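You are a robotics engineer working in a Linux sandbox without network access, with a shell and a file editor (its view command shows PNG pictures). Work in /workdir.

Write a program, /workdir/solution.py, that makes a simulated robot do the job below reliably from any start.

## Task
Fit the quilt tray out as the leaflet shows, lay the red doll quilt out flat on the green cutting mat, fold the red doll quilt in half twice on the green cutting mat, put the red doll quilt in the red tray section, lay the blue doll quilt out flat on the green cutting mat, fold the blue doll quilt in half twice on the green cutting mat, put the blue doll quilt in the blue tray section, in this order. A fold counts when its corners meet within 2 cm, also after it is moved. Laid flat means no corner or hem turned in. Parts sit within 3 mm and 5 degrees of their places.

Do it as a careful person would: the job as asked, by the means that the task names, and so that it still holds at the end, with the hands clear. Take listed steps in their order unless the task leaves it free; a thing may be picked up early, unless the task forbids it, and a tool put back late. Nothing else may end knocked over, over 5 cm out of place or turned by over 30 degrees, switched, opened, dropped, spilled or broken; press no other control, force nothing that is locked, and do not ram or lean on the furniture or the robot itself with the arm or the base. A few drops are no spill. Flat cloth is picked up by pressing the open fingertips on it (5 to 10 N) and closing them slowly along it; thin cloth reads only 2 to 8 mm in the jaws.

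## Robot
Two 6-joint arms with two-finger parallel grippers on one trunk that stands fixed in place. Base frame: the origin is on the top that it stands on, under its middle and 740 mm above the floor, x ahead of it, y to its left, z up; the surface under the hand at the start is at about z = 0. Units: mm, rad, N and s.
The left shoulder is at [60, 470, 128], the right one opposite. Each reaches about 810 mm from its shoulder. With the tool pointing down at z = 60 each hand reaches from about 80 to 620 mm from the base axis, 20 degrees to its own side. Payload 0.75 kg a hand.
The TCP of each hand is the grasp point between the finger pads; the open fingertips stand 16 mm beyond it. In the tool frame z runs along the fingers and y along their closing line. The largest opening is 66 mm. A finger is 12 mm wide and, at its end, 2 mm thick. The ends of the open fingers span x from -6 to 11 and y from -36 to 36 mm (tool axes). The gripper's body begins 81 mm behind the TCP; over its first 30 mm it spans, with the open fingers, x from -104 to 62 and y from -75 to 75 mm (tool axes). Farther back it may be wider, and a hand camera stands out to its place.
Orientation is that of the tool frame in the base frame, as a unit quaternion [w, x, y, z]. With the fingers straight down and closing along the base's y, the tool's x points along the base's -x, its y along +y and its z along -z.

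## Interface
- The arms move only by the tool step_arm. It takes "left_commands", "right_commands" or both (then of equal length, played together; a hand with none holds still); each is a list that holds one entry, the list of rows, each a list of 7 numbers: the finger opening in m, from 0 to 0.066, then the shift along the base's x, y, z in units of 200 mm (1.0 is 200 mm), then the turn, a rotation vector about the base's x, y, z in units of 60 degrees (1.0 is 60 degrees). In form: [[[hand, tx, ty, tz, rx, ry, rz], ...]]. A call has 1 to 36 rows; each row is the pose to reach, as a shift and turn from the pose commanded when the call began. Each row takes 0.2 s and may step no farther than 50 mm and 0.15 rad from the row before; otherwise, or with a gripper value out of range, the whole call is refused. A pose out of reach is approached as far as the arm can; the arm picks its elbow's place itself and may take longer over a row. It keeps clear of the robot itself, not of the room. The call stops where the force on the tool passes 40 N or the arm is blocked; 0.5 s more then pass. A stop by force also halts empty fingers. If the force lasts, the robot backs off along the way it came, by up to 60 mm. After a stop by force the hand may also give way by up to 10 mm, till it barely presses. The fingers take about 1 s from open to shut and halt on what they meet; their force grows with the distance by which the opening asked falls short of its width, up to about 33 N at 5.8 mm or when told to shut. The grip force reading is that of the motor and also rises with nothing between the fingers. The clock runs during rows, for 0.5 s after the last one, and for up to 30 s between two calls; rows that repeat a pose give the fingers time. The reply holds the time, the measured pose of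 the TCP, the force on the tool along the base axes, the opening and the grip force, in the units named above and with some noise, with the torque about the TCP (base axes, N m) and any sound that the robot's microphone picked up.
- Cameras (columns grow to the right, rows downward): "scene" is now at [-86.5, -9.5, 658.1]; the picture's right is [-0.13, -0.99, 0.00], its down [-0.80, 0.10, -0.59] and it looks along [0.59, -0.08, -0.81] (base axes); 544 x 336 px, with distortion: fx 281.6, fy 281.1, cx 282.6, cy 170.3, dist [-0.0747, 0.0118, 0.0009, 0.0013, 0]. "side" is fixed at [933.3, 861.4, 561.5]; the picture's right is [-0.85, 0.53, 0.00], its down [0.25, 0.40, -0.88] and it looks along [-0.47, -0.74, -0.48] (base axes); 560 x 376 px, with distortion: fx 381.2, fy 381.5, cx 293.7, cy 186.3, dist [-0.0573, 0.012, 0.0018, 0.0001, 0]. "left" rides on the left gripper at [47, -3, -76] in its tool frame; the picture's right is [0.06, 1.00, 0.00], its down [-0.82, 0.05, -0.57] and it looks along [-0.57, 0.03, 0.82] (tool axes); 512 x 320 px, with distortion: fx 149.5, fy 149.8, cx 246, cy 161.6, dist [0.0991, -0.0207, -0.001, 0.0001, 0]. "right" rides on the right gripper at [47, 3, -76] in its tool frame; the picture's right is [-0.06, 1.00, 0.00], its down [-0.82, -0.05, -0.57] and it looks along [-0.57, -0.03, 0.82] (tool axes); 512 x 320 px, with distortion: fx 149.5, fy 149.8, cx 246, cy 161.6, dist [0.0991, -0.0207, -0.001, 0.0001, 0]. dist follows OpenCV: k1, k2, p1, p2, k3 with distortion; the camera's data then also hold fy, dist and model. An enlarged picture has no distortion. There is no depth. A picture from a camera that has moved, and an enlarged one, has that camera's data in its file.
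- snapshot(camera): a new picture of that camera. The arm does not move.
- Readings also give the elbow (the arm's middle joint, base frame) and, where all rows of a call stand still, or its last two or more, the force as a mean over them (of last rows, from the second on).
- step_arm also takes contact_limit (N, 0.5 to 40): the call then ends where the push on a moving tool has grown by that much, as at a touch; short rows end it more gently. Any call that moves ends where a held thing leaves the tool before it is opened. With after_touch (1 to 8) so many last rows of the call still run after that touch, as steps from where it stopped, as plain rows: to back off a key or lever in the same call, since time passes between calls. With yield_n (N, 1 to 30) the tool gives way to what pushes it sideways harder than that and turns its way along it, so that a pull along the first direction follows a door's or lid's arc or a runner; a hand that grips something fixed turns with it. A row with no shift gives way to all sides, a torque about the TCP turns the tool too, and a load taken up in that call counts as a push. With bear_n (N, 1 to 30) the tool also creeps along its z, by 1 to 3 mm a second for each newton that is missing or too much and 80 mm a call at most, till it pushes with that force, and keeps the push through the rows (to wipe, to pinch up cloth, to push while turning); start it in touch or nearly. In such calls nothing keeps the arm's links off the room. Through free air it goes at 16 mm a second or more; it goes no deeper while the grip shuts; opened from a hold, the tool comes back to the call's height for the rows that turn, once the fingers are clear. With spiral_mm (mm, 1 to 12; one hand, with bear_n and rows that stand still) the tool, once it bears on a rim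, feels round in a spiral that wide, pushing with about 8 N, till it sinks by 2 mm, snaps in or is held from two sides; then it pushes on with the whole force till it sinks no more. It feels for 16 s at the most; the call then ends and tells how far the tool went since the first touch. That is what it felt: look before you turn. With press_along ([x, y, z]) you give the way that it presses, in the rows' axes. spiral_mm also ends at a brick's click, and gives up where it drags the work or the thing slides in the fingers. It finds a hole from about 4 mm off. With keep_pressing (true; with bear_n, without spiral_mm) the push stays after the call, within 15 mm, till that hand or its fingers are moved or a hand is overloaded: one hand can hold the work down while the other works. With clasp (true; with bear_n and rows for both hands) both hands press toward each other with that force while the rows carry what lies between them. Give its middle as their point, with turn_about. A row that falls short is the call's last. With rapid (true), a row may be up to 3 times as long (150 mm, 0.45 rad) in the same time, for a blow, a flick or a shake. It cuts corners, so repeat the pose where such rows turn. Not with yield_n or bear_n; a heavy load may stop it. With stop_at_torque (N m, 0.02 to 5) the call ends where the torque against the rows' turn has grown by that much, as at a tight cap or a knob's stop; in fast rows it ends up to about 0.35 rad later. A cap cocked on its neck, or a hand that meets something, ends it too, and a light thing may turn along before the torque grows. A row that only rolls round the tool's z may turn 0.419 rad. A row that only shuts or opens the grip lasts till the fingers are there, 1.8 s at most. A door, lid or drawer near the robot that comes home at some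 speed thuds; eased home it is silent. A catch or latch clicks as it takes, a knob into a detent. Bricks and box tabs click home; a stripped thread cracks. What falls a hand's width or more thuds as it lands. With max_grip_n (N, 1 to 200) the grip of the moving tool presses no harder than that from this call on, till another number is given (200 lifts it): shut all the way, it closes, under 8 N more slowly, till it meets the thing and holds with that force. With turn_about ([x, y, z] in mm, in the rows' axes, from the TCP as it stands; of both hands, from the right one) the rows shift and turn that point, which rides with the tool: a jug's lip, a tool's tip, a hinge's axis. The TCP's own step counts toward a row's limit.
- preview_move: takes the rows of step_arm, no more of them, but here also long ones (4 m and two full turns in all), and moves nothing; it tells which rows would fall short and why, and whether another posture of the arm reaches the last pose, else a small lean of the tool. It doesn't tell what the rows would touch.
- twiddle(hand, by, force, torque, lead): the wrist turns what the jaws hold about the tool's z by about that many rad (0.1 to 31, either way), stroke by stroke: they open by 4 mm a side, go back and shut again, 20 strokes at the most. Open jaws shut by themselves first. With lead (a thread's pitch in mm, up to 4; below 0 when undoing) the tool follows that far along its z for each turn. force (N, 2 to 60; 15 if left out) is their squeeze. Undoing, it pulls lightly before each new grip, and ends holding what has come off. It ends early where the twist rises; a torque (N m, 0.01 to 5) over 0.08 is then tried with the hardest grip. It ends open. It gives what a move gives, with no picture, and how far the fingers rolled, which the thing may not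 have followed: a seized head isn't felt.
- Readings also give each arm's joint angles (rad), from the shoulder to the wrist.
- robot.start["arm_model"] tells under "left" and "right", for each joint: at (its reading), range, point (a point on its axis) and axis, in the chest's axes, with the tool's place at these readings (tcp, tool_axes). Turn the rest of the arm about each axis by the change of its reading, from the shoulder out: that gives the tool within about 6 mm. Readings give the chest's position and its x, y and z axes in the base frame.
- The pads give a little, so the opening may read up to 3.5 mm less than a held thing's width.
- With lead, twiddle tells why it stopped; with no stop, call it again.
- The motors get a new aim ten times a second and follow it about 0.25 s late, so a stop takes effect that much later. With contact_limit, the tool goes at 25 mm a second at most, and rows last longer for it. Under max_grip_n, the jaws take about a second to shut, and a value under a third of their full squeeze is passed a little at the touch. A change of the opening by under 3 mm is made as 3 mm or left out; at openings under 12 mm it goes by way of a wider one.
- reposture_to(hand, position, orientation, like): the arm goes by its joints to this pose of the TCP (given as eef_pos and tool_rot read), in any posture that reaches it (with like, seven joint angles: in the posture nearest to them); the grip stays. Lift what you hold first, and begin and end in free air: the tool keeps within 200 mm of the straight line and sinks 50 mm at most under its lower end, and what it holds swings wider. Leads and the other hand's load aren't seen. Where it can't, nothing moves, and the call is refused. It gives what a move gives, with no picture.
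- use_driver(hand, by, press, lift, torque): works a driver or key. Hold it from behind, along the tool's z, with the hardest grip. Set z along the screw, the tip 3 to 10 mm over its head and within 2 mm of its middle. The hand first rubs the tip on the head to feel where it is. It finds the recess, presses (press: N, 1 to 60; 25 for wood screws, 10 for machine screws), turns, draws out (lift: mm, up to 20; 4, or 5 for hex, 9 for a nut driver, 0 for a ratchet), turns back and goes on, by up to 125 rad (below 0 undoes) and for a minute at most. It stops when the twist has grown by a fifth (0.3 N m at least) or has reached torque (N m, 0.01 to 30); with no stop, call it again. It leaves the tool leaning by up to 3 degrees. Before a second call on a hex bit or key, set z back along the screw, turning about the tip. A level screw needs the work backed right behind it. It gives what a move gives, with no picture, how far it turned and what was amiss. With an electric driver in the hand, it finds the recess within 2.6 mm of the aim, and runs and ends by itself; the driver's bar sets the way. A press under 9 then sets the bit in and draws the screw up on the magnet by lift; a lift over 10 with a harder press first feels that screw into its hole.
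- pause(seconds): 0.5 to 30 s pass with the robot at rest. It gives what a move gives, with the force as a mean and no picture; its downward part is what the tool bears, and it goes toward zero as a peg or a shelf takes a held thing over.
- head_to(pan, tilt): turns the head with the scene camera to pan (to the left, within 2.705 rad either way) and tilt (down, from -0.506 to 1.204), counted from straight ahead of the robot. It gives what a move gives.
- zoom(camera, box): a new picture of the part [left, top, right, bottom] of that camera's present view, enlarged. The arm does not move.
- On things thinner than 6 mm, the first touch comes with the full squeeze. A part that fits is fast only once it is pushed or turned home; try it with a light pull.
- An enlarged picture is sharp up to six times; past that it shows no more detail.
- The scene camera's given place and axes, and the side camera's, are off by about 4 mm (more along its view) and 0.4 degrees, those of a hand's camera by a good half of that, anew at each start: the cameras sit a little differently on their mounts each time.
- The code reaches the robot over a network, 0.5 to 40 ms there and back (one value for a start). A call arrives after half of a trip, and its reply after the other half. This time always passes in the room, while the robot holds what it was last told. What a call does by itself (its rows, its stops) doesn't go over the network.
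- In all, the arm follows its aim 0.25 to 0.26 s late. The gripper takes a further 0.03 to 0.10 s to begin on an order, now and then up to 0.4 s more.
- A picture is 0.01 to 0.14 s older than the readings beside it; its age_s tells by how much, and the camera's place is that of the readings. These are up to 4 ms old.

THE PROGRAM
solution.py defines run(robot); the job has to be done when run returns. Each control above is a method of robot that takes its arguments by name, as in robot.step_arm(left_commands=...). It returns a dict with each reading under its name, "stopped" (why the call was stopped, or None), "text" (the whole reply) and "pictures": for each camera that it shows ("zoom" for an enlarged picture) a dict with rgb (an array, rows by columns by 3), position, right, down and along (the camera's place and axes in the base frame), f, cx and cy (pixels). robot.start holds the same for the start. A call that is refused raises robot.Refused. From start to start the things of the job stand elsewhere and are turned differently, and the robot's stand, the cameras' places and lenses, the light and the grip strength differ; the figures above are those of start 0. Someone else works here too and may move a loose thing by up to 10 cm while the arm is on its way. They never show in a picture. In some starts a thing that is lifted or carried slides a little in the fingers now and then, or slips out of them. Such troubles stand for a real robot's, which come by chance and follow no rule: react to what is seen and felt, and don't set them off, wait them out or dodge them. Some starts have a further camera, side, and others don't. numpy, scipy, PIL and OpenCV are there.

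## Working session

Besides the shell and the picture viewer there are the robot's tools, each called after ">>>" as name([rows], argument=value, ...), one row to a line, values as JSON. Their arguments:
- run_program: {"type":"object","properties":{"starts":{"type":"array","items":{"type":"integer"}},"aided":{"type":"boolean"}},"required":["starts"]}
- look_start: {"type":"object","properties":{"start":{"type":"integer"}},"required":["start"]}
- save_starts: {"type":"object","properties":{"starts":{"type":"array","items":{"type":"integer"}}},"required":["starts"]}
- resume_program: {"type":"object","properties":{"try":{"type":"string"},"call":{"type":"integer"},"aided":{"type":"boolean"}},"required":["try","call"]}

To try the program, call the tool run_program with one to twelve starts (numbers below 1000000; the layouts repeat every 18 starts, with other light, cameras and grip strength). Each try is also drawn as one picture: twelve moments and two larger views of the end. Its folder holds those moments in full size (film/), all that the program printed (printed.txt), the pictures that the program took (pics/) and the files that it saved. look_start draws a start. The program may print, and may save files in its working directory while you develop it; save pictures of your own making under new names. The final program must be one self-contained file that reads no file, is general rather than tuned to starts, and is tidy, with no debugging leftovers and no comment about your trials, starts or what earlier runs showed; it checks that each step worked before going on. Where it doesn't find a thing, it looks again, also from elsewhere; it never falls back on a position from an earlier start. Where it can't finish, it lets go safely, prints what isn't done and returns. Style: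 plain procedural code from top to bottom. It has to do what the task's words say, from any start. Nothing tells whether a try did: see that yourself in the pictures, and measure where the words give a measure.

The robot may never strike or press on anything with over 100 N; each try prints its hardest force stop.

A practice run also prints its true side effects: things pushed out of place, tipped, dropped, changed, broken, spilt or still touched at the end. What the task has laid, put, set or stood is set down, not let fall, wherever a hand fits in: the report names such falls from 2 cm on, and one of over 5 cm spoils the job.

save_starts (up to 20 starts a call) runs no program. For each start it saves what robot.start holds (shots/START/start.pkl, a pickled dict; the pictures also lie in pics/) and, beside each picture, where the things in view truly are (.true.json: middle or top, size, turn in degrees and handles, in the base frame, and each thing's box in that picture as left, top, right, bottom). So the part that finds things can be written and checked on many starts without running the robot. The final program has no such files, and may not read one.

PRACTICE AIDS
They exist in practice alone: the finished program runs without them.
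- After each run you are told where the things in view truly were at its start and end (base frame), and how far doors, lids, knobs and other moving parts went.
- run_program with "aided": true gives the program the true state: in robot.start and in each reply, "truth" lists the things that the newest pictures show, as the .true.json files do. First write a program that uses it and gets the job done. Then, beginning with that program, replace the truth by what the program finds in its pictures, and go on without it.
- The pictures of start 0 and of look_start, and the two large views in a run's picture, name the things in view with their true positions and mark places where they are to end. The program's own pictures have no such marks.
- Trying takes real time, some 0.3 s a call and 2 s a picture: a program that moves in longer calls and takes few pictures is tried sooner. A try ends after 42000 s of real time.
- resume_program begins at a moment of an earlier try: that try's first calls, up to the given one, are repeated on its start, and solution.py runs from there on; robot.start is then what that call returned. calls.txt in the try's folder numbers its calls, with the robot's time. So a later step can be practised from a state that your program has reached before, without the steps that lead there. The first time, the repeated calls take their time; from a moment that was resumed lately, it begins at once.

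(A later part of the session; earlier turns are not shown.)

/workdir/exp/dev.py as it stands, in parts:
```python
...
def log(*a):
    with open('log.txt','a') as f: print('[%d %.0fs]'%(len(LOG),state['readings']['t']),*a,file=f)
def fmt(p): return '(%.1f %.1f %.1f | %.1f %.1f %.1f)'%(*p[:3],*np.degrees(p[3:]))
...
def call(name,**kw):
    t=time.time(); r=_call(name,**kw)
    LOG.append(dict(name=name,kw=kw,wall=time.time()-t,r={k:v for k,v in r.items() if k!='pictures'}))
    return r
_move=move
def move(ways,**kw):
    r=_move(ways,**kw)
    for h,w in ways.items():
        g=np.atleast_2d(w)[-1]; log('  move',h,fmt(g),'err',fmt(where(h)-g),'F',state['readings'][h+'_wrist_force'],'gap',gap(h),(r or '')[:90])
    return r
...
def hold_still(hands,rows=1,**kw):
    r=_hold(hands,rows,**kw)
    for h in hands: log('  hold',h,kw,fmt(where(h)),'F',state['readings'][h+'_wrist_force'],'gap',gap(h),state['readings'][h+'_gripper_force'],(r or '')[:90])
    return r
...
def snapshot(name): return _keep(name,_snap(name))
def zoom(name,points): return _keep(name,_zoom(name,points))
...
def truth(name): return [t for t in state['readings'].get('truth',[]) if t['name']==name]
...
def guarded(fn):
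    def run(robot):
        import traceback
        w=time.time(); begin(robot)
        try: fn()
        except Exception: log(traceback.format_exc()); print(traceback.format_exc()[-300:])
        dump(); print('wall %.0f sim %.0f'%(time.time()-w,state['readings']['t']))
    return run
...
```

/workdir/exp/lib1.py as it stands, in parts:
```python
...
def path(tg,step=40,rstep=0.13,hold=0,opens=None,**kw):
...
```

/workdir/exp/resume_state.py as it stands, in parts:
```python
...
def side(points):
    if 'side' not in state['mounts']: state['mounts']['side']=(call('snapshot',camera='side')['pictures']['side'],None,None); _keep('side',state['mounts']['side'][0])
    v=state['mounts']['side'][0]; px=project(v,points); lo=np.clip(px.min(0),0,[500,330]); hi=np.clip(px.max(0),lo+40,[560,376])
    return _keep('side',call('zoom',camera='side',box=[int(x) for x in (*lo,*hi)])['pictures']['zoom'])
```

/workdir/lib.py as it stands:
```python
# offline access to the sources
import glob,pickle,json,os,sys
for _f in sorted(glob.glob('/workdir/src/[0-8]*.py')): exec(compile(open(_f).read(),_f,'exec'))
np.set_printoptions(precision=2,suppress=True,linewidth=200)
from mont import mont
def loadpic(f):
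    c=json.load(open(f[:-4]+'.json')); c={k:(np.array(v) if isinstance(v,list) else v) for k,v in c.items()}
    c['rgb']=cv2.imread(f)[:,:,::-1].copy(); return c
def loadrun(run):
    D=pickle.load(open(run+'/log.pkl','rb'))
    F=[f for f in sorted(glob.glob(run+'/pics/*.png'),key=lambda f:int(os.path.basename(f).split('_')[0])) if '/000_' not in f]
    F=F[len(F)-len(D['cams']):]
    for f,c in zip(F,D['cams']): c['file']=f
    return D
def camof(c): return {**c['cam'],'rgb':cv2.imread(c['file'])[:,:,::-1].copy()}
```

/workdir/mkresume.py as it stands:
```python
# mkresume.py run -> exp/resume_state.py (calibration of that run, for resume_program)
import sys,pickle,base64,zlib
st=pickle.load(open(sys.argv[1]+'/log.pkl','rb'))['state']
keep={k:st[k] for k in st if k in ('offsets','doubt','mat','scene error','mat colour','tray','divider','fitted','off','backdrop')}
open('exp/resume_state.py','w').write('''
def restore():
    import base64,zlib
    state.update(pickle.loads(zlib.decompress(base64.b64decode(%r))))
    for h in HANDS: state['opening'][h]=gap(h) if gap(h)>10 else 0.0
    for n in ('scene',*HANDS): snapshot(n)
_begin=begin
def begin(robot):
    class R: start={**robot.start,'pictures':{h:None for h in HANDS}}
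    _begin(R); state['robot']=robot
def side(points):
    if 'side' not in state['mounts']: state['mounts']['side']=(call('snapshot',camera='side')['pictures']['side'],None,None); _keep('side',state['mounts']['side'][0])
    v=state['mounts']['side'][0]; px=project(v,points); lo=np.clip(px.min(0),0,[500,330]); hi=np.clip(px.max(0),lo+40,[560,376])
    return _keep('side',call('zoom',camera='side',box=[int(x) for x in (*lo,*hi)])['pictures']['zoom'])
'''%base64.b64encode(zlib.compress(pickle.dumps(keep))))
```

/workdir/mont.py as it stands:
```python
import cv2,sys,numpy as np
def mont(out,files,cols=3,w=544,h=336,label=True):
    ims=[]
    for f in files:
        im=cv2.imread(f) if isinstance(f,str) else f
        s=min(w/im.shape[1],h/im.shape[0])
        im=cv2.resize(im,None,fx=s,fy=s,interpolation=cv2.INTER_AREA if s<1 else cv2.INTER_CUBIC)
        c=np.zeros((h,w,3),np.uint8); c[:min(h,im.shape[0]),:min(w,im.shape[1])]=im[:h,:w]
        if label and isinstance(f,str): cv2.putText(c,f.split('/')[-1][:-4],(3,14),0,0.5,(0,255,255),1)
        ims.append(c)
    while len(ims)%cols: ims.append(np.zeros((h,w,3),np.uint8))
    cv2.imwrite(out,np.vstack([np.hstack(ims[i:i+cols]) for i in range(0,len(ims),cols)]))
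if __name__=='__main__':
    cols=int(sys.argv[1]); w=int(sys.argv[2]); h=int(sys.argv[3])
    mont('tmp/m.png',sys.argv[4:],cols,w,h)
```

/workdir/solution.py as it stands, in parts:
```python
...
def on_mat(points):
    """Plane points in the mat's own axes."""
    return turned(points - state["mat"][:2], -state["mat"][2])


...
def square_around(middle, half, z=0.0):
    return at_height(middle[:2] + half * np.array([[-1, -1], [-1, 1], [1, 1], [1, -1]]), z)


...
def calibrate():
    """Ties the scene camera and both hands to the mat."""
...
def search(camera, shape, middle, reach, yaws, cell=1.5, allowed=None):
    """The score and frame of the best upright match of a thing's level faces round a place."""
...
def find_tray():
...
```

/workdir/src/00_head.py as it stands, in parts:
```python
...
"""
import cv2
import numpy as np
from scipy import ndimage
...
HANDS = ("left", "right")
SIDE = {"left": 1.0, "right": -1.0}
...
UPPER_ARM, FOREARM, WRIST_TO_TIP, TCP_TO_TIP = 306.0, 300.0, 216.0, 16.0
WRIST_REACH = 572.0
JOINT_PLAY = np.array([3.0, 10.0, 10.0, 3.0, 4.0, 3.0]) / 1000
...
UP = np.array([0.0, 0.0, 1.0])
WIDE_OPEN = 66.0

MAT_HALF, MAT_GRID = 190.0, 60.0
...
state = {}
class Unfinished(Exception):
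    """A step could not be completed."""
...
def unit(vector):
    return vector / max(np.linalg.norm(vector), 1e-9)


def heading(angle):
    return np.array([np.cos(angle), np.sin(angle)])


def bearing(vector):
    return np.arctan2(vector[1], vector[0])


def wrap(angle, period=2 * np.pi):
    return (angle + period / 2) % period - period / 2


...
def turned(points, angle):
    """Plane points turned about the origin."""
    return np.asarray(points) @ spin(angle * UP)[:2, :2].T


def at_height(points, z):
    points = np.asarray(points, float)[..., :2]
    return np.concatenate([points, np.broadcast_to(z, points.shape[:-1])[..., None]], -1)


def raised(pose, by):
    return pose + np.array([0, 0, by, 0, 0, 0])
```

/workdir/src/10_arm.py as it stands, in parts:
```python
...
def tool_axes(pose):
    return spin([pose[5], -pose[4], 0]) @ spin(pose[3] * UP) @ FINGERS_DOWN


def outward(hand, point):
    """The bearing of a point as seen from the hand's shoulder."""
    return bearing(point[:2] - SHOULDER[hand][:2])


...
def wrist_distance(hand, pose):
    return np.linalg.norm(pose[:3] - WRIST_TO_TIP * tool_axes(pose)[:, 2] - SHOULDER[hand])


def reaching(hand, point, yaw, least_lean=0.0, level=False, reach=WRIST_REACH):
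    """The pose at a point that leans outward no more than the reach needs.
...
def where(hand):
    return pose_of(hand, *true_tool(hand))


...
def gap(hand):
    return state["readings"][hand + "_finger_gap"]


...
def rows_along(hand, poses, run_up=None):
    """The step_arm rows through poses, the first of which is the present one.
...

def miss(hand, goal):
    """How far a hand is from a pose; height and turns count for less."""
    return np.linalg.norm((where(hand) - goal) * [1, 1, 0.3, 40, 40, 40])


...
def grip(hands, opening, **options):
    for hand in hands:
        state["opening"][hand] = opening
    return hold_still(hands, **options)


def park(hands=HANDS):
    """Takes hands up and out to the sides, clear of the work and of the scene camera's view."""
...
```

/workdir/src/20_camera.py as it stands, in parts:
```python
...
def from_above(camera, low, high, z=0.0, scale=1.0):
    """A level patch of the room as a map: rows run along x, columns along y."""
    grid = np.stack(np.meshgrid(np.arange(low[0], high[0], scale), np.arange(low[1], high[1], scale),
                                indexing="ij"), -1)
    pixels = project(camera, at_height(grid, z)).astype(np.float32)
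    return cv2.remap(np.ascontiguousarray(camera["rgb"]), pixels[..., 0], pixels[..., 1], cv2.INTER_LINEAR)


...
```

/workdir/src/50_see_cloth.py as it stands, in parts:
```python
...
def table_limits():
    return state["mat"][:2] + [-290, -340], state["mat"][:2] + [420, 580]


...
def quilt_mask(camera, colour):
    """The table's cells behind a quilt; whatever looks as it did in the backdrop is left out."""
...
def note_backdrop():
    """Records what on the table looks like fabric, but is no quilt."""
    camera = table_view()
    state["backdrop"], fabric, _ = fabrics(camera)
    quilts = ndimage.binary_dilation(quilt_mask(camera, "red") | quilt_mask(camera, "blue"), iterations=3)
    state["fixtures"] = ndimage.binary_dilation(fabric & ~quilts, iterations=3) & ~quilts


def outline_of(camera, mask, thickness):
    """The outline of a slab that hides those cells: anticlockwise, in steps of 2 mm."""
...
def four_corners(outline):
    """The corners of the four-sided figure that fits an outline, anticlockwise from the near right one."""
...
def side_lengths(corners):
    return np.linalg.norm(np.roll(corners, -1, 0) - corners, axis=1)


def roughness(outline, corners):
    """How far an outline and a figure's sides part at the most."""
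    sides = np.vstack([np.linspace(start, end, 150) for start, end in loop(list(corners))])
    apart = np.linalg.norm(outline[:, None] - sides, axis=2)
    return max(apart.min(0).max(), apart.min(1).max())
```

View /workdir/tmp/m.png

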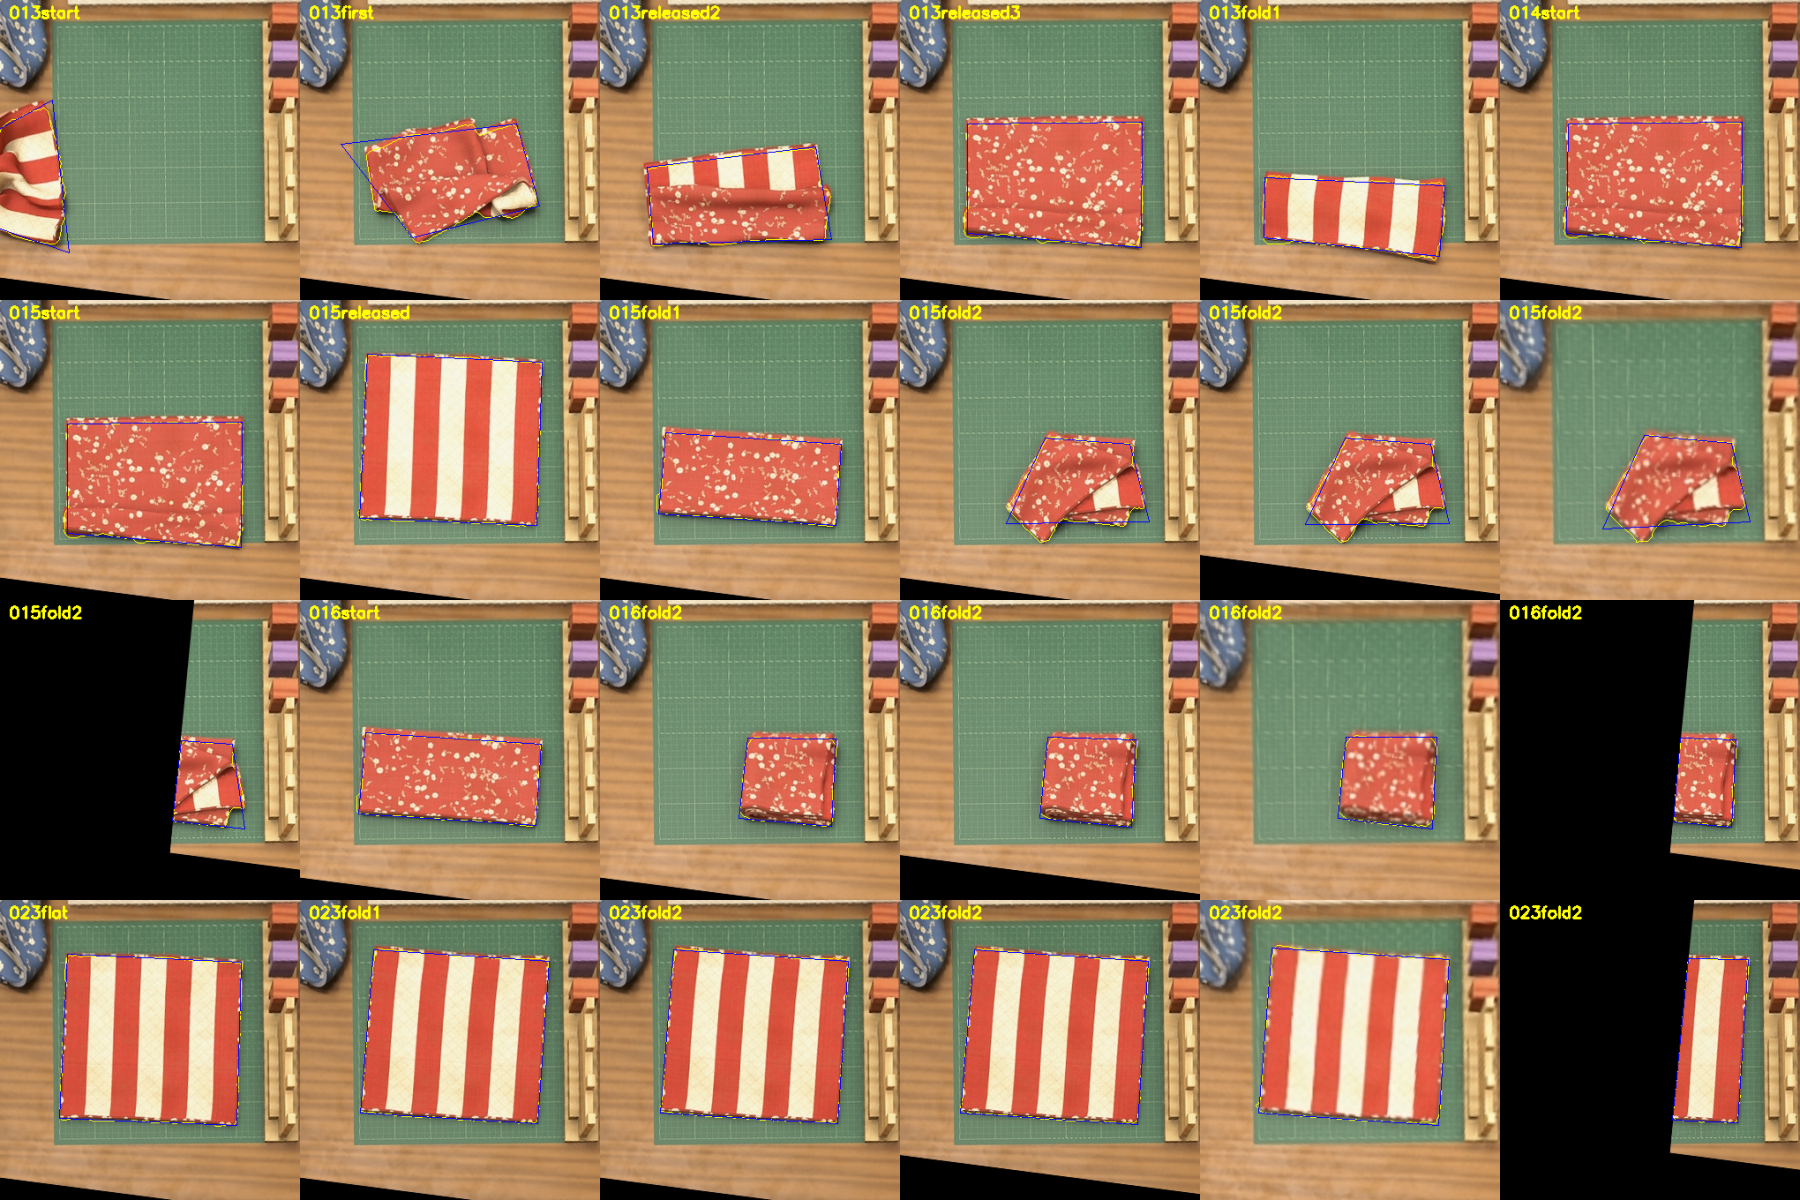

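```bash
cd /workdir && python3 - <<'E'
import re
s=open('src/10_arm.py').read()
old=s[s.index('def move(ways'):s.index('def miss(')]
new='''def within_reach(hand, pose):
    """A pose, leaned farther outward if the arm is too short for it."""
    for _ in range(80):
        if wrist_distance(hand, pose) < FULL_REACH or np.hypot(*pose[4:]) > 1.55:
            break
        pose = pose + np.r_[0, 0, 0, 0, 0.02 * heading(outward(hand, pose))]
    return pose


def move(ways, step=34.0, rest=0, **options):
    """Moves hands together, each through its pose or poses; tells why it was stopped, if it was."""
    ways = {hand: np.vstack([where(hand), [within_reach(hand, pose) for pose in np.atleast_2d(way)]])
            for hand, way in ways.items()}
    legs = np.array([np.diff(way, axis=0) for way in ways.values()])
    length = np.linalg.norm(legs[..., :3], axis=2) / step
    turn = (abs(legs[..., 3]) + np.linalg.norm(legs[..., 4:], axis=2)) / 0.11
    marks = np.r_[0, np.cumsum(np.maximum(length, turn).max(0) + 1e-6)]
    times = np.linspace(0, marks[-1], max(2, int(np.ceil(marks[-1]))) + 1)
    times = np.r_[times, [marks[-1]] * rest]
    poses = {hand: np.array([np.interp(times, marks, column) for column in way.T]).T
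             for hand, way in ways.items()}
    for first in range(0, len(times) - 1, 36):
        commands = {hand + "_commands": [rows_along(hand, poses[hand][first:first + 37])] for hand in ways}
        stopped = call("step_arm", **commands, **options)["stopped"]
        if stopped and "left the tool" in stopped and all(gap(hand) > THINNEST for hand in ways):
            row = first + int(re.search(r"\\d+", stopped).group())
            ahead = {hand: way[min(np.searchsorted(marks, times[row]), len(way) - 1):] for hand, way in ways.items()}
            return move(ahead, step, rest, **options)
        if stopped:
            return stopped
    return None


'''
s=s.replace(old,new); open('src/10_arm.py','w').write(s)
s=open('src/00_head.py').read()
s=s.replace('import cv2\n','import re\n\nimport cv2\n').replace('WRIST_REACH = 572.0','WRIST_REACH, FULL_REACH = 572.0, 590.0').replace('WIDE_OPEN = 66.0','WIDE_OPEN, THINNEST = 66.0, 0.8')
open('src/00_head.py','w').write(s)
E
cat > src/60_flatten.py <<'E'

# ---------------------------------------------------------------- holding cloth

BITE, INSET = 26.0, 20.0
GRIPPER_BODY = np.array([(x, y, z) for x in (-104, 62) for y in (-75, 75) for z in (-97, -140)], float)


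def biting(pose, inward, opening, rise):
    """The pose whose inner fingertip is at a pose's place, and higher than the outer one by a rise."""
    lean = min(0.45, np.arcsin(min(1, rise / max(opening, 1))))
    return pose + np.r_[-inward * opening / 2 * np.cos(lean), opening / 2 * np.sin(lean), 0, inward * lean]


def pinch(grasps, opening, rise=0.0, press=5.0):
    """Presses the open fingertips on cloth and closes them; gives the hands that hold some.

    A grasp is the pose of the shut fingers and the way into the cloth. The finger on that
    side stays in its place; with no such way, both fingers move.
    """
    starts = {hand: biting(*grasp, opening, rise) for hand, grasp in grasps.items()}
    state["opening"].update({hand: opening for hand in grasps})
    move({hand: [raised(where(hand), max(0, 100 - where(hand)[2])), raised(start, 100), raised(start, 35)]
          for hand, start in starts.items()})
    move({hand: raised(start, 9) for hand, start in starts.items()}, step=12, rest=1)
    for hand in grasps:
        hold_still([hand], rows=7, bear_n=press, press_along=[0, 0, -1])
    openings, commands = np.r_[np.linspace(opening, 0, int(opening / 6) + 1), 0], {}
    for hand, grasp in grasps.items():
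        rows = rows_along(hand, [biting(*grasp, width, rise) + where(hand) - starts[hand] for width in openings])
        commands[hand + "_commands"] = [[[width / 1000, *row[1:]] for width, row in zip(openings[1:], rows)]]
        state["opening"][hand] = 0.0
    if call("step_arm", **commands)["stopped"]:
        hold_still(grasps)
    return holding(grasps)


def holding(hands):
    return [hand for hand in hands if gap(hand) > THINNEST]


def let_go(hands, opening=24.0):
    """Opens the fingers a little and draws them out backward."""
    grip(hands, opening, rows=2)
    move({hand: where(hand) - np.r_[60 * tool_axes(where(hand))[:, 2], 0, 0, 0] for hand in hands}, step=15)


def beside(hand, tip, other):
    """A grasp pose that closes about square to the line to the other hand and keeps clear of it; or None."""
    line = bearing(other - tip)
    line = outward(hand, tip) + wrap(line - outward(hand, tip))
    choices = [(lean, twist) for lean in np.arange(0, 0.8, 0.04) for twist in np.arange(-0.75, 0.8, 0.15)]
    for lean, twist in sorted(choices, key=lambda choice: choice[0] + 2 * abs(choice[1])):
        pose = np.r_[tip, 0, line + twist, heading(line + twist) * lean]
        bulk = ((GRIPPER_BODY @ tool_axes(pose).T)[:, :2] @ heading(line)).max()
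        if wrist_distance(hand, pose) < WRIST_REACH and bulk < np.linalg.norm(other - tip) / 2 - 12:
            return pose
    return None


def hem_grasps(left, right, inward):
    """The two hands' grasps at the ends of a hem, or None where they can't get there."""
    along = unit(left - right)
    tips = {"left": left - INSET * along + BITE * inward, "right": right + INSET * along + BITE * inward}
    grasps = {}
    for hand, other in zip(HANDS, HANDS[::-1]):
        pose = beside(hand, tips[hand], tips[other])
        if pose is None:
            return None
        closing = heading(pose[3] + np.pi / 2)
        grasps[hand] = pose, closing * np.sign(closing @ inward)
    return grasps


def facing(left, right, height, tilt=0.0):
    """The poses of hands that hold a hem between two points; tilt leans them away from the robot."""
    line, poses = bearing(left - right), {}
    inward = np.clip((245 - np.linalg.norm(left - right)) / 230, 0, 0.75)
    for hand, tip, yaw in (("left", left, line - np.pi), ("right", right, line)):
        poses[hand] = np.r_[tip, height, yaw, heading(yaw) * inward + tilt * heading(line - np.pi / 2)]
    return poses


def carry(stations, **options):
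    return move({hand: [poses[hand] for poses in stations] for hand in HANDS}, **options)


def span():
    return np.linalg.norm(where("left")[:3] - where("right")[:3])


# ---------------------------------------------------------------- laying a quilt out flat

def stretch():
    """Takes the hands apart until the hem between them is straight."""
    widest = LONG_SIDE - 2 * INSET
    while span() < widest - 6:
        before, along = span(), np.r_[unit(where("left")[:3] - where("right")[:3]), 0, 0, 0]
        stride = min(10, (widest - before) / 2)
        stopped = move({hand: where(hand) + SIDE[hand] * stride * along for hand in HANDS}, step=5)
        if stopped or span() - before < 0.9 * stride:
            move({hand: where(hand) - SIDE[hand] * 6 * along for hand in HANDS}, step=5)
            return


def lay_by_hem(grasps):
    """Hangs a quilt from both hands and draws it out on the mat toward the robot."""
    held = pinch(grasps, BITE + 12)
    move({hand: raised(where(hand), 70) for hand in HANDS}, step=20)
    held = holding(held)
    if len(held) < 2:
        let_go([hand for hand in HANDS if hand not in held], WIDE_OPEN)
        if held:
            park([hand for hand in HANDS if hand not in held])
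            draw_out(held[0])
        return
    mat_x, middle = state["mat"][0], state["mat"][1] + 28

    def station(x, z, tilt=0.4):
        return facing(np.array([x, middle + width / 2]), np.array([x, middle - width / 2]), z, tilt)

    width = min(span(), LONG_SIDE - 2 * INSET)
    carry([station(mat_x + 50, 250, 0.2), station(mat_x + 110, 330)])
    stretch()
    width = min(span(), LONG_SIDE - 2 * INSET)
    far = mat_x + 165
    if width > SHORT_SIDE - 2 * INSET - 14:
        depth = SHORT_SIDE if width > (SHORT_SIDE + LONG_SIDE) / 2 - 2 * INSET else LONG_SIDE
        drop, near = depth - BITE - 2, mat_x - depth / 2 - 18 + BITE
        carry([station(far, drop + 25)], rest=3)
        way = [(far, drop + 18), (far - 40, drop - 8), (far - 110, drop - 30)]
    else:
        drop, near = SHORT_SIDE - BITE, mat_x - MAT_HALF
        carry([station(far, 350)], rest=3)
        way = [(far - 55, drop), (far - 130, drop - 30)]
    way += [(far + share * (near - far), z) for share, z in ((0.63, 0.72 * drop), (0.85, 0.4 * drop), (0.96, 30), (1, 12))]
    carry([station(x, z) for x, z in way], step=25, rest=1)
    state["let go at"] = np.array([near, middle])
    let_go(HANDS)


def draw_out(hand):
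    """Hangs a quilt from one hand and draws it out slantwise, so that a corner trails."""
    far, near = ((110, -45), (-190, 240)) if hand == "left" else ((110, 70), (-190, -60))
    far, near = state["mat"][:2] + far, state["mat"][:2] + near
    yaw = where(hand)[3] + outward(hand, far) - outward(hand, where(hand))
    lifted = reaching(hand, at_height(where(hand), 240), where(hand)[3])
    move({hand: [lifted, reaching(hand, at_height(far, 395), yaw, 0.5, reach=FULL_REACH)]}, rest=3)
    way = ((0.1, 350), (0.3, 290), (0.6, 200), (0.85, 100), (0.96, 35), (1, 14))
    move({hand: [reaching(hand, at_height(far + share * (near - far), z), yaw, 0.45, reach=FULL_REACH)
                 for share, z in way]}, step=28, rest=1)
    state["let go at"] = near
    let_go([hand], 40.0)


def outline_tips(outline):
    """The outline's sharp outer corners: their indices, and for every point how square it turns there."""
    before, after = outline - np.roll(outline, 14, 0), np.roll(outline, -14, 0) - outline
    turn = wrap(np.arctan2(*after.T[::-1]) - np.arctan2(*before.T[::-1]))
    tips = np.flatnonzero((turn > 0.7) & (turn == ndimage.maximum_filter1d(turn, 25, mode="wrap")))
    return tips, np.exp(-((turn - 1.5) / 0.5) ** 2)


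def straight_run(outline, start, way):
    """How many steps the outline keeps straight from a point on."""
    points = np.roll(outline, -start, 0) if way > 0 else np.roll(outline, -start - 1, 0)[::-1]
    best = 0
    for count in range(15, min(len(points) // 2, 175)):
        normal = turned(unit(points[count] - points[2]), np.pi / 2)
        if abs((points[2:count] - points[2]) @ normal).max() < 3 + 0.055 * count:
            best = count
    return best


def freshness(colour, point):
    """Low near the places where the quilt was last held or where a grasp has come to nothing."""
    tried = sum(np.exp(-(np.linalg.norm(point - place) / 40) ** 2) for place in state["tried"][colour])
    return np.linalg.norm(point - state.get("let go at", point)) / 300 - 0.6 * tried


def best_hem(colour, outline):
    """The grasps for the likeliest hem that runs from a true corner, roughly across the robot; or None."""
    tips, square = outline_tips(outline)
    best = (-np.inf, None)
    for tip in tips[square[tips] > 0.3]:
        for way in (1, -1):
            end = (tip + way * straight_run(outline, tip, way)) % len(outline)
            near_tips = [other for other in tips if abs(wrap(other - end, len(outline))) < 12]
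            end = near_tips[0] if near_tips else end
            chord = (outline[end] - outline[tip]) * way
            length = np.linalg.norm(chord)
            if not 150 < length < LONG_SIDE + 20 or abs(chord[1]) < 0.55 * length:
                continue
            left, right = sorted((outline[tip], outline[end]), key=lambda point: -point[1])
            grasps = hem_grasps(left, right, turned(unit(chord), np.pi / 2))
            score = length / 200 + 0.5 * (square[tip] + square[end]) + 2 * freshness(colour, (left + right) / 2)
            if grasps and score > best[0]:
                best = (score, grasps)
    return best[1]


def lay_by_corner(colour, outline):
    """Picks a quilt up by its likeliest corner and draws it out."""
    tips, square = outline_tips(outline)
    choices = []
    for index in [*tips, *range(0, len(outline), 25)]:
        around = outline[(index + np.array([-14, 14])) % len(outline)]
        point = outline[index] + 28 * turned(unit(around[1] - around[0]), np.pi / 2)
        for hand in HANDS:
            pose = reaching(hand, at_height(point, 0), outward(hand, point))
            score = square[index] + freshness(colour, point) - np.hypot(*pose[4:]) + 0.3 * SIDE[hand] - point[0] / 600
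            choices.append((score, hand, pose))
    _, hand, pose = max(choices, key=lambda choice: choice[0])
    state["tried"][colour].append(pose[:2])
    if pinch({hand: (pose, np.zeros(2))}, 48.0, press=6.0):
        move({hand: raised(where(hand), 70)}, step=20)
    if holding([hand]):
        draw_out(hand)
    else:
        let_go([hand], WIDE_OPEN)


def flat_corners(outline):
    """The corners of a quilt that lies flat, or None."""
    corners = four_corners(outline)
    sides = np.sort(side_lengths(corners).reshape(2, 2).min(0))
    flat = sides[0] > SHORT_SIDE - 7 and sides[1] > LONG_SIDE - 8 and roughness(outline, corners) < 9
    return corners if flat else None


def lay_flat(colour):
    """Lays a quilt out flat and square on the mat; gives its corners."""
    for _ in range(14):
        outline = quilt_outline(colour)
        if outline is None:
            raise Unfinished(f"the {colour} quilt was not found")
        corners = flat_corners(outline)
        if corners is not None and abs(on_mat(corners)).max() < MAT_HALF + 3:
            if abs(wrap(bearing(corners[2] - corners[1]) - np.pi / 2)) < 0.2:
                return corners
        grasps = best_hem(colour, outline)
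        if grasps:
            lay_by_hem(grasps)
        else:
            lay_by_corner(colour, outline)
    raise Unfinished(f"the {colour} quilt could not be laid flat")
E
cat > src/70_fold.py <<'E'

# ---------------------------------------------------------------- folding

ARC = ((0.03, 0.09), (0.12, 0.22), (0.3, 0.35), (0.5, 0.39), (0.7, 0.33), (0.88, 0.19), (0.97, 0.08), (1, 0))
SKEW = 9.0


def fold_toward_robot(corners):
    """Lays the far hem on the near one with both hands; tells whether they kept hold of it."""
    near_right, far_right, far_left, near_left = corners
    inward, along = unit(near_right + near_left - far_right - far_left), unit(near_left - near_right)
    grasps = hem_grasps(far_left, far_right, inward)
    if len(pinch(grasps, BITE + 12)) == 2:
        starts = np.array([grasps[hand][0][:2] for hand in HANDS])
        ends = np.array([near_left - INSET * along, near_right + INSET * along]) - SKEW * along - (BITE + 3) * inward
        length = np.linalg.norm(ends - starts, axis=1).mean()
        carry([facing(*(starts + share * (ends - starts)), 18 * share + height * length, 0.45 * share)
               for share, height in ARC], step=20, rest=1)
    kept = len(holding(HANDS)) == 2
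    let_go(HANDS)
    return kept


def fold_to_the_right(corners):
    """Lays the left end of the once folded quilt on its right end; tells whether the hand kept hold of it."""
    near_right, far_right, far_left, near_left = corners
    inward = unit(near_right - near_left)
    start = near_left + 62 * unit(far_left - near_left) + 25 * inward
    end = near_right + 62 * unit(far_right - near_right) - 29 * inward
    yaw = bearing(inward) + np.pi / 2
    if pinch({"left": (np.r_[start, 0, yaw, 0, 0], inward)}, 40.0, rise=11.0, press=4.0):
        length, way = np.linalg.norm(end - start), []
        for angle in np.linspace(0.25, np.pi, 12):
            share = (1 - np.cos(angle)) / 2
            point = at_height(start + share * (end - start), 16 + 14 * share + 0.42 * length * np.sin(angle))
            way.append(np.r_[point, yaw, inward * 0.45 * max(0, 1 - share / 0.3)])
        move({"left": way}, step=20, rest=1)
    kept = bool(holding(["left"]))
    grip(["left"], 34.0)
    move({"left": [where("left") + np.r_[15 * inward, z, 0, 0, 0] for z in (20, 70)]}, step=12)
    return kept
E
cat > exp/devc.py <<'E'

# ---- cloth dev hooks
NAMES={'red':'red doll quilt','blue':'blue doll quilt'}
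def true_quilt(colour):
    q=truth(NAMES[colour]); m=truth('green cutting mat')
    if m: state['true mat']=np.array(m[0]['top'][:2],float)
    if not q or 'true mat' not in state: return None,None
    q=q[0]; C=np.array(q['own_corners'],float); C[:,:2]=turned(C[:,:2]-state['true mat'],state['mat'][2])+state['mat'][:2]
    return C,q
def tell(colour,tag):
    C,q=true_quilt(colour)
    if C is None: log('TRUE',colour,tag,'none'); return
    if q['lies_open']<0.42 and np.ptp(C[:,:2],axis=0).max()<70:
        o=np.argsort(C[:,2]); d=C[o,:2]-C[o[0],:2]
        log('TRUE',colour,tag,'pack at',C[o[0],:2].round(),'order',o,'d',d[1:].round().astype(int).tolist(),'z',C[o,2],'top',q['top_z'],'SPREAD %.0f'%max(np.linalg.norm(a-b) for a in d for b in d))
    else: log('TRUE',colour,tag,C.round().astype(int).tolist(),'open',q['lies_open'],'top',q['top_z'])
_qo=quilt_outline
def quilt_outline(colour,*a,**kw):
    state['tag']=colour+' '+state.get('phase',''); o=_qo(colour,*a,**kw); tell(colour,state.get('phase',''))
    CAMS[-1]['outline']=o
    if o is not None: F=four_corners(o); log('SEEN',F.round().astype(int).tolist(),side_lengths(F).round(),'rough %.0f'%roughness(o,F))
    return o
_pinch=pinch
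def pinch(grasps,*a,**kw):
    for c in CAMS[::-1]:
        if 'outline' in c: c['grasps']=[g[0] for g in grasps.values()]; break
    r=_pinch(grasps,*a,**kw); log('PINCH',{h:(fmt(g[0]),gap(h)) for h,g in grasps.items()}); return r
def peek(colour,tag,around=None,half=200,pics=False):
    state['tag']=tag; p=state['mat']+[0,20,0] if around is None else around
    zoom('scene',square_around(p,half)); tell(colour,tag); C,q=true_quilt(colour)
    if pics and q: side(square_around(np.array(q['centre']),120,q['centre'][2]))
    return C
def phase(name):
    fn=globals()[name]
    def g(*a,**kw):
        log('>>',name); r=fn(*a,**kw); state['phase']=name; return r
    globals()[name]=g
for _n in ('lay_by_hem','lay_by_corner','fold_toward_robot','fold_to_the_right'): phase(_n)
E
cat > build.sh <<'E'
#!/bin/bash
# build.sh expN  -> dev build ; build.sh expN r -> resume build ; build.sh -> final build
cd /workdir
if [ -z "$1" ]; then cat src/*.py > solution.py; elif [ -z "$2" ]; then cat src/*.py exp/dev.py exp/devc.py exp/$1.py > solution.py; else cat src/*.py exp/dev.py exp/resume_state.py exp/devc.py exp/$1.py > solution.py; fi
python3 -c "import ast;ast.parse(open('solution.py').read())" && wc -l solution.py
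E
cat > exp/f1.py <<'E'
def main():
    calibrate(); find_tray(); note_backdrop(); state['tried']={'red':[],'blue':[]}
    c=lay_flat('red'); fold_toward_robot(c)
    c=four_corners(quilt_outline('red',16)); fold_to_the_right(c)
    quilt_outline('red',30)
run=guarded(main)
E
./build.sh f1
cat > tmp/v3.py <<'E'
import sys; sys.path.insert(0,'/workdir')
from lib import *
tray=loadrun('runs/016_start0')['state']['tray']
import time
for run in ('013','015'):
    D=loadrun(f'runs/{run}_start0'); state.clear(); state.update(D['state']); state['tray']=tray; state['tried']={'red':[]}; state['let go at']=np.array([240,20])
    for c in D['cams']:
        if c['name']!='scene' or c['tag'] not in ('start','first','released2','released3','released','fold1'): continue
        cam=camof(c); t=time.time(); o=outline_of(cam,quilt_mask(cam,'red'),7); g=best_hem('red',o)
        print(run,c['tag'],flat_corners(o) is not None,g and [(v[0][:2].round(),v[0][3:].round(2),v[1].round(1)) for v in g.values()],'%.1fs'%(time.time()-t))
E
python3 tmp/v3.py
```

```text
1547 solution.py
013 start False None 0.1s
013 first False None 0.1s
013 released2 False [(array([297., 179.]), array([-1.45,  0.  , -0.  ]), array([-1. , -0.1])), (array([327., -66.]), array([ 1.69, -0.  ,  0.  ]), array([-1. , -0.1]))] 0.1s
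013 released3 False [(array([369., 147.]), array([-1.56,  0.  , -0.  ]), array([-1., -0.])), (array([ 373., -111.]), array([ 1.58, -0.  ,  0.  ]), array([-1., -0.]))] 0.1s
013 fold1 False [(array([280., 149.]), array([-1.61, -0.  , -0.  ]), array([-1.,  0.])), (array([ 270., -111.]), array([1.53, 0.  , 0.  ]), array([-1.,  0.]))] 0.1s
015 start False [(array([370., 146.]), array([-1.56,  0.  , -0.  ]), array([-1., -0.])), (array([ 372., -111.]), array([ 1.58, -0.  ,  0.  ]), array([-1., -0.]))] 0.1s
015 released True [(array([479., 148.]), array([-1.6, -0. , -0. ]), array([-1.,  0.])), (array([ 471., -106.]), array([1.54, 0.  , 0.  ]), array([-1.,  0.]))] 0.1s
015 fold1 False [(array([355., 151.]), array([-1.64, -0.  , -0.  ]), array([-1. ,  0.1])), (array([ 337., -108.]), array([1.5, 0. , 0. ]), array([-1. ,  0.1]))] 0.1s
```

>>> run_program(starts=[2], aided=true)

```text
start 2: the program ran to its end; ended at 191 s after 101 calls; force stops 0; side effects: none; picture: runs/031_start2/film.png
truly, at the start (base frame, mm): oak quilt tray middle [382.0, -418.0, 25.0], turned -91.0 degrees; tray divider middle [291.0, -233.0, 36.0], turned 0.0 degrees; cedar block middle [421.0, -234.0, 24.0], turned 0.0 degrees; lavender block middle [481.0, -234.0, 24.0], turned 0.0 degrees; cedar block middle [541.0, -234.0, 24.0], turned 0.0 degrees; red doll quilt middle [298.0, 218.0, 20.0], its own corners [[296.0, 214.0, 3.0], [377.0, 276.0, 10.0], [418.0, 149.0, 22.0], [221.0, 128.0, 3.0]], 35% lying open; green cutting mat top [380.0, -50.0, 0.0], turned -90.0 degrees; red tray section top [278.0, -416.0, 6.0], turned -91.0 degrees; blue doll quilt middle [548.0, 211.0, 22.0], its own corners [[460.0, 215.0, 3.0], [576.0, 277.0, 3.0], [668.0, 195.0, 9.0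], [546.0, 214.0, 74.0]], 28% lying open; blue tray section top [486.0, -420.0, 6.0], turned -91.0 degrees; fittings holder middle [376.0, -233.0, 10.0], turned -90.0 degrees
truly, at the end (base frame, mm): oak quilt tray middle [382.0, -418.0, 25.0], turned -91.0 degrees; tray divider middle [291.0, -233.0, 36.0], turned 0.0 degrees; cedar block middle [421.0, -234.0, 24.0], turned 0.0 degrees; lavender block middle [481.0, -234.0, 24.0], turned 0.0 degrees; cedar block middle [541.0, -234.0, 24.0], turned 0.0 degrees; red doll quilt middle [272.0, -109.0, 12.0], its own corners [[213.0, -182.0, 21.0], [217.0, -182.0, 3.0], [213.0, -186.0, 8.0], [217.0, -194.0, 14.0]], 27% lying open; green cutting mat top [380.0, -50.0, 0.0], turned -90.0 degrees; red tray section top [278.0, -416.0, 6.0], turned -91.0 degrees; blue doll quilt middle [548.0, 211.0, 22.0], its own corners [[460.0, 215.0, 3.0], [576.0, 277.0, 3.0], [668.0, 195.0, 9.0], [546.0, 214.0, 74.0]], 28% lying open; blue tray section top [486.0, -420.0, 6.0], turned -91.0 degrees; fittings holder middle [376.0, -233.0, 10.0], turned -90.0 degrees
wall 1202 sim 191
```

```bash
cd /workdir
cat > maps.py <<'E'
# maps.py cols colour runs... : outline pictures with grasps
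import sys
from lib import *
cols=int(sys.argv[1]); colour=sys.argv[2]; ims=[]
for run in sys.argv[3:]:
    run,_,rng=run.partition(':'); D=loadrun(run); state.clear(); state.update(D['state']); row=[]
    for k,c in enumerate(D['cams']):
        if 'outline' not in c or (colour!='all' and not c['tag'].startswith(colour)): continue
        m=from_above(camof(c),*table_limits(),0.0,CELL)[:,:,::-1].copy(); P=lambda p:np.round((np.asarray(p)[...,:2]-table_limits()[0])/CELL)[...,::-1].astype(np.int32)
        if c['outline'] is not None: cv2.polylines(m,[P(c['outline'])],True,(0,255,255),1)
        for g in c.get('grasps',[]): cv2.circle(m,tuple(int(v) for v in P(g)),5,(255,0,255),-1)
        q=[t for t in c['truth'] or [] if t['name']==c['tag'].split()[0]+' doll quilt']
        if q and 'true mat' in state:
            for p in q[0]['own_corners']: cv2.circle(m,tuple(int(v) for v in P(turned(p[:2]-state['true mat'],state['mat'][2])+state['mat'][:2])),3,(0,0,0),-1)
        m=m[::-1,::-1][95:470,135:510].copy(); cv2.putText(m,run.split('start')[1]+' #%d '%c['n']+c['tag'][4:].replace('lay_by_',''),(4,24),0,0.75,(0,0,0),2); row.append(m)
    if rng: a,b=rng.split(','); row=row[int(a):int(b)]
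    ims+=row
w=min(330,1900//cols); mont('tmp/m.png',ims,cols,w,w); print(len(ims))
E
python3 maps.py 5 all runs/031_start2; grep -E "TRUE|SEEN|PINCH|>>|stopped" runs/031_start2/log.txt | cut -c1-200
```

```text
6
[35 43s] TRUE red  [[287, 211, 3], [369, 273, 10], [409, 145, 22], [211, 126, 3]] open 0.35 top 68.0
[35 43s] SEEN [[171, 111], [433, 138], [353, 292], [228, 282]] [264. 174. 126. 180.] rough 24
[35 43s] >> lay_by_corner
[39 58s] PINCH {'left': ('(209.6 145.8 0.0 | -65.2 0.0 -0.0)', 6.5)}
[47 76s] TRUE red lay_by_corner [[239, 84, 3], [423, -3, 3], [334, 67, 11], [151, 169, 9]] open 0.5 top 44.0
[47 76s] SEEN [[264, -16], [524, 1], [260, 240], [162, 225]] [261. 357.  99. 263.] rough 98
[47 76s] >> lay_by_hem
[52 89s] PINCH {'left': ('(188.5 186.9 0.0 | -60.9 5.6 -10.0)', 6.1), 'right': ('(282.8 17.8 0.0 | 119.1 -5.6 10.0)', 4.6)}
[66 114s] TRUE red lay_by_hem [[428, 56, 5], [257, -186, 3], [269, -40, 31], [185, 141, 3]] open 0.71 top 35.0
[66 114s] SEEN [[172, -110], [264, -197], [443, 56], [190, 181]] [127. 310. 282. 292.] rough 18
[66 114s] >> lay_by_hem
[71 126s] PINCH {'left': ('(395.7 54.6 0.0 | -123.7 -1.3 -1.9)', 4.2), 'right': ('(270.7 -132.9 0.0 | 56.3 1.3 1.9)', 2.7)}
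[82 148s] TRUE red lay_by_hem [[170, 112, 3], [189, -181, 7], [467, -167, 6], [444, 128, 13]] open 1.0 top 13.0
[82 148s] SEEN [[191, -186], [469, -170], [449, 130], [178, 115]] [278. 301. 272. 301.] rough 5
[82 148s] >> fold_toward_robot
[87 159s] PINCH {'left': ('(424.6 108.7 0.0 | -86.3 0.0 -0.0)', 3.4), 'right': ('(441.3 -151.5 0.0 | 93.7 -0.0 0.0)', 3.0)}
[92 170s] TRUE red fold_toward_robot [[180, 114, 3], [200, -184, 5], [196, -188, 10], [182, 103, 14]] open 0.51 top 19.0
[92 170s] SEEN [[198, -188], [330, -179], [310, 118], [181, 117]] [133. 297. 129. 305.] rough 7
[92 170s] >> fold_to_the_right
[96 179s] PINCH {'left': ('(244.6 92.1 0.0 | 3.1 0.0 0.0)', 5.7)}
[101 191s] TRUE red fold_to_the_right pack at [ 205. -184.] order [1 2 3 0] d [[-4, -4], [0, -12], [-4, 0]] z [ 3.  8. 14. 21.] top 31.0 SPREAD 13
[101 191s] SEEN [[202, -199], [334, -173], [315, -28], [189, -40]] [135. 146. 127. 160.] rough 9
```

View /workdir/tmp/m.png

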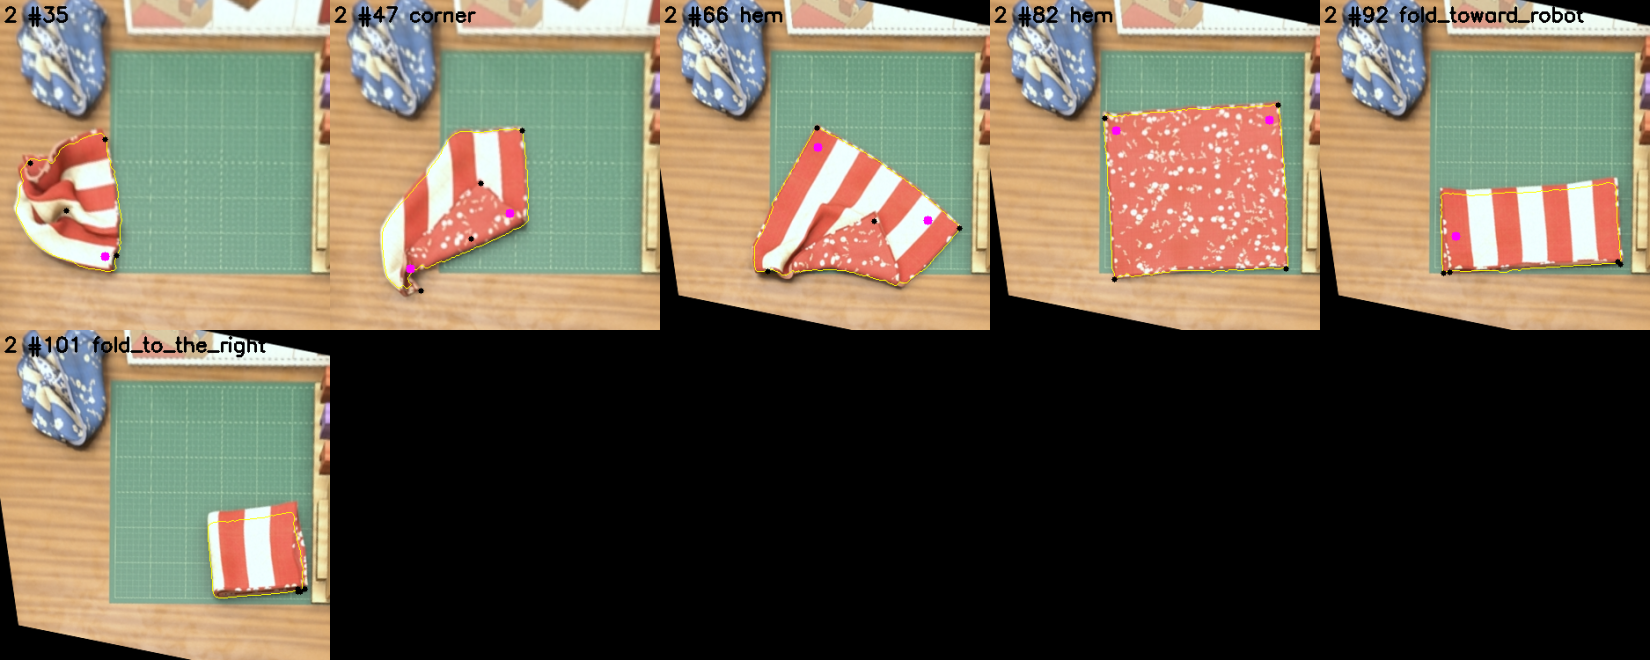

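```bash
cd /workdir && ls runs/031_start2/pics | grep -c side; grep -n -A22 "126s\] PINCH" runs/031_start2/log.txt | cut -c1-150 | grep left; python3 mkresume.py runs/031_start2; sed -i "s/'off','backdrop')/'off','backdrop','fixtures','true mat','tried','let go at')/" mkresume.py; sed -i "s/^keep=\(.*\)$/keep=\1\nif 'backdrop' in keep: keep['backdrop']=keep['backdrop'].astype('float16').round(1)/" mkresume.py; python3 mkresume.py runs/031_start2; wc -c exp/resume_state.py
cat > exp/f2.py <<'E'
def main():
    restore(); h='right'
    F=four_corners(quilt_outline('red',30)); K=F[0]; d=unit(unit(F[1]-F[0])+unit(F[3]-F[0])); side(square_around(K,70,10))
    G=np.r_[K+d*36,0,bearing(d),0,0]
    pinch({h:(G,np.zeros(2))},66,press=4); peek('red','pinched'); side(square_around(K,70,10)); snapshot(h)
    move({h:[G+np.r_[d*s,z,0,d*l] for s,z,l in ((5,40,0),(30,110,0.1),(70,180,0.2),(80,245,0.2))]},step=20,rest=2); peek('red','hang',pics=True)
    move({h:[G+np.r_[d*s,z,0,d*l] for s,z,l in ((170,230,0.2),(170,192,0.2),(135,176,0.3),(85,150,0.35),(40,110,0.3),(12,65,0.2),(0,20,0.0),(0,8,0))]},step=15,rest=1)
    peek('red','down'); side(square_around(K,70,10))
    for w in (16,24,34,46,66):
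        grip([h],w); peek('red','open %d'%w); side(square_around(K,70,10))
    move({h:raised(where(h),70)},step=10); quilt_outline('red',30); side(square_around(K,70,10))
run=guarded(main)
E
./build.sh f2 r
```

```text
2
100:[71 126s] PINCH {'left': ('(395.7 54.6 0.0 | -123.7 -1.3 -1.9)', 4.2), 'right': ('(270.7 -132.9 0.0 | 56.3 1.3 1.9)', 2.7)}
101-[72 128s]   move left (396.9 54.8 80.1 | -123.4 -1.1 -1.9) err (1.6 0.2 -5.2 | -0.4 -0.3 0.4) F [0.8, 0.3, -5.7] gap 4.2 
103-[73 131s]   move left (479.0 87.0 330.0 | -90.0 22.9 -5.1) err (6.1 -7.2 5.7 | -0.5 11.2 -9.1) F [10.6, -12.2, 7.1] gap 3.8 
105-[74 132s]   move left (485.3 89.8 336.0 | -90.5 34.1 -14.2) err (-2.7 -2.7 -7.8 | -0.2 -1.0 0.6) F [11.8, -14.1, 8.5] gap 3.8 
107-[75 133s]   move left (482.7 97.1 328.4 | -90.7 33.0 -13.6) err (-4.7 -6.7 -1.8 | -0.7 -0.4 -0.8) F [12.3, -16.2, 8.7] gap 3.8 
109-[76 134s]   move left (477.9 84.5 326.5 | -91.5 32.7 -14.4) err (0.6 4.5 7.6 | 0.6 0.9 -0.3) F [-8.9, 9.3, -10.2] gap 3.8 
111-[77 136s]   move left (534.0 89.9 295.0 | -90.0 22.9 -3.7) err (2.1 -0.2 0.2 | -0.3 12.5 -10.2) F [-1.2, 1.4, -0.2] gap 3.8 
113-[78 140s]   move left (228.0 89.9 12.0 | -90.0 22.9 -3.7) err (-6.2 4.3 8.1 | -0.1 0.9 -0.3) F [0.1, -8.6, 3.8] gap 3.8 
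115-[79 141s]   hold left {} (226.7 99.9 17.1 | -89.5 24.0 -3.1) F [0.7, -5.2, 6.7] gap 23.6 0.0 
117-[80 142s]   move left (202.3 103.1 71.8 | -89.5 24.0 -3.1) err (0.8 0.3 0.0 | 0.4 -0.2 0.4) F [0.6, -0.3, -5.2] gap 23.9 
119-[81 148s]   move left (250.0 490.0 200.0 | 0.0 0.0 0.0) err (0.0 0.2 2.4 | 0.1 0.2 0.5) F [-3.3, -0.6, -5.2] gap 23.9 
154381 exp/resume_state.py
1567 solution.py
```

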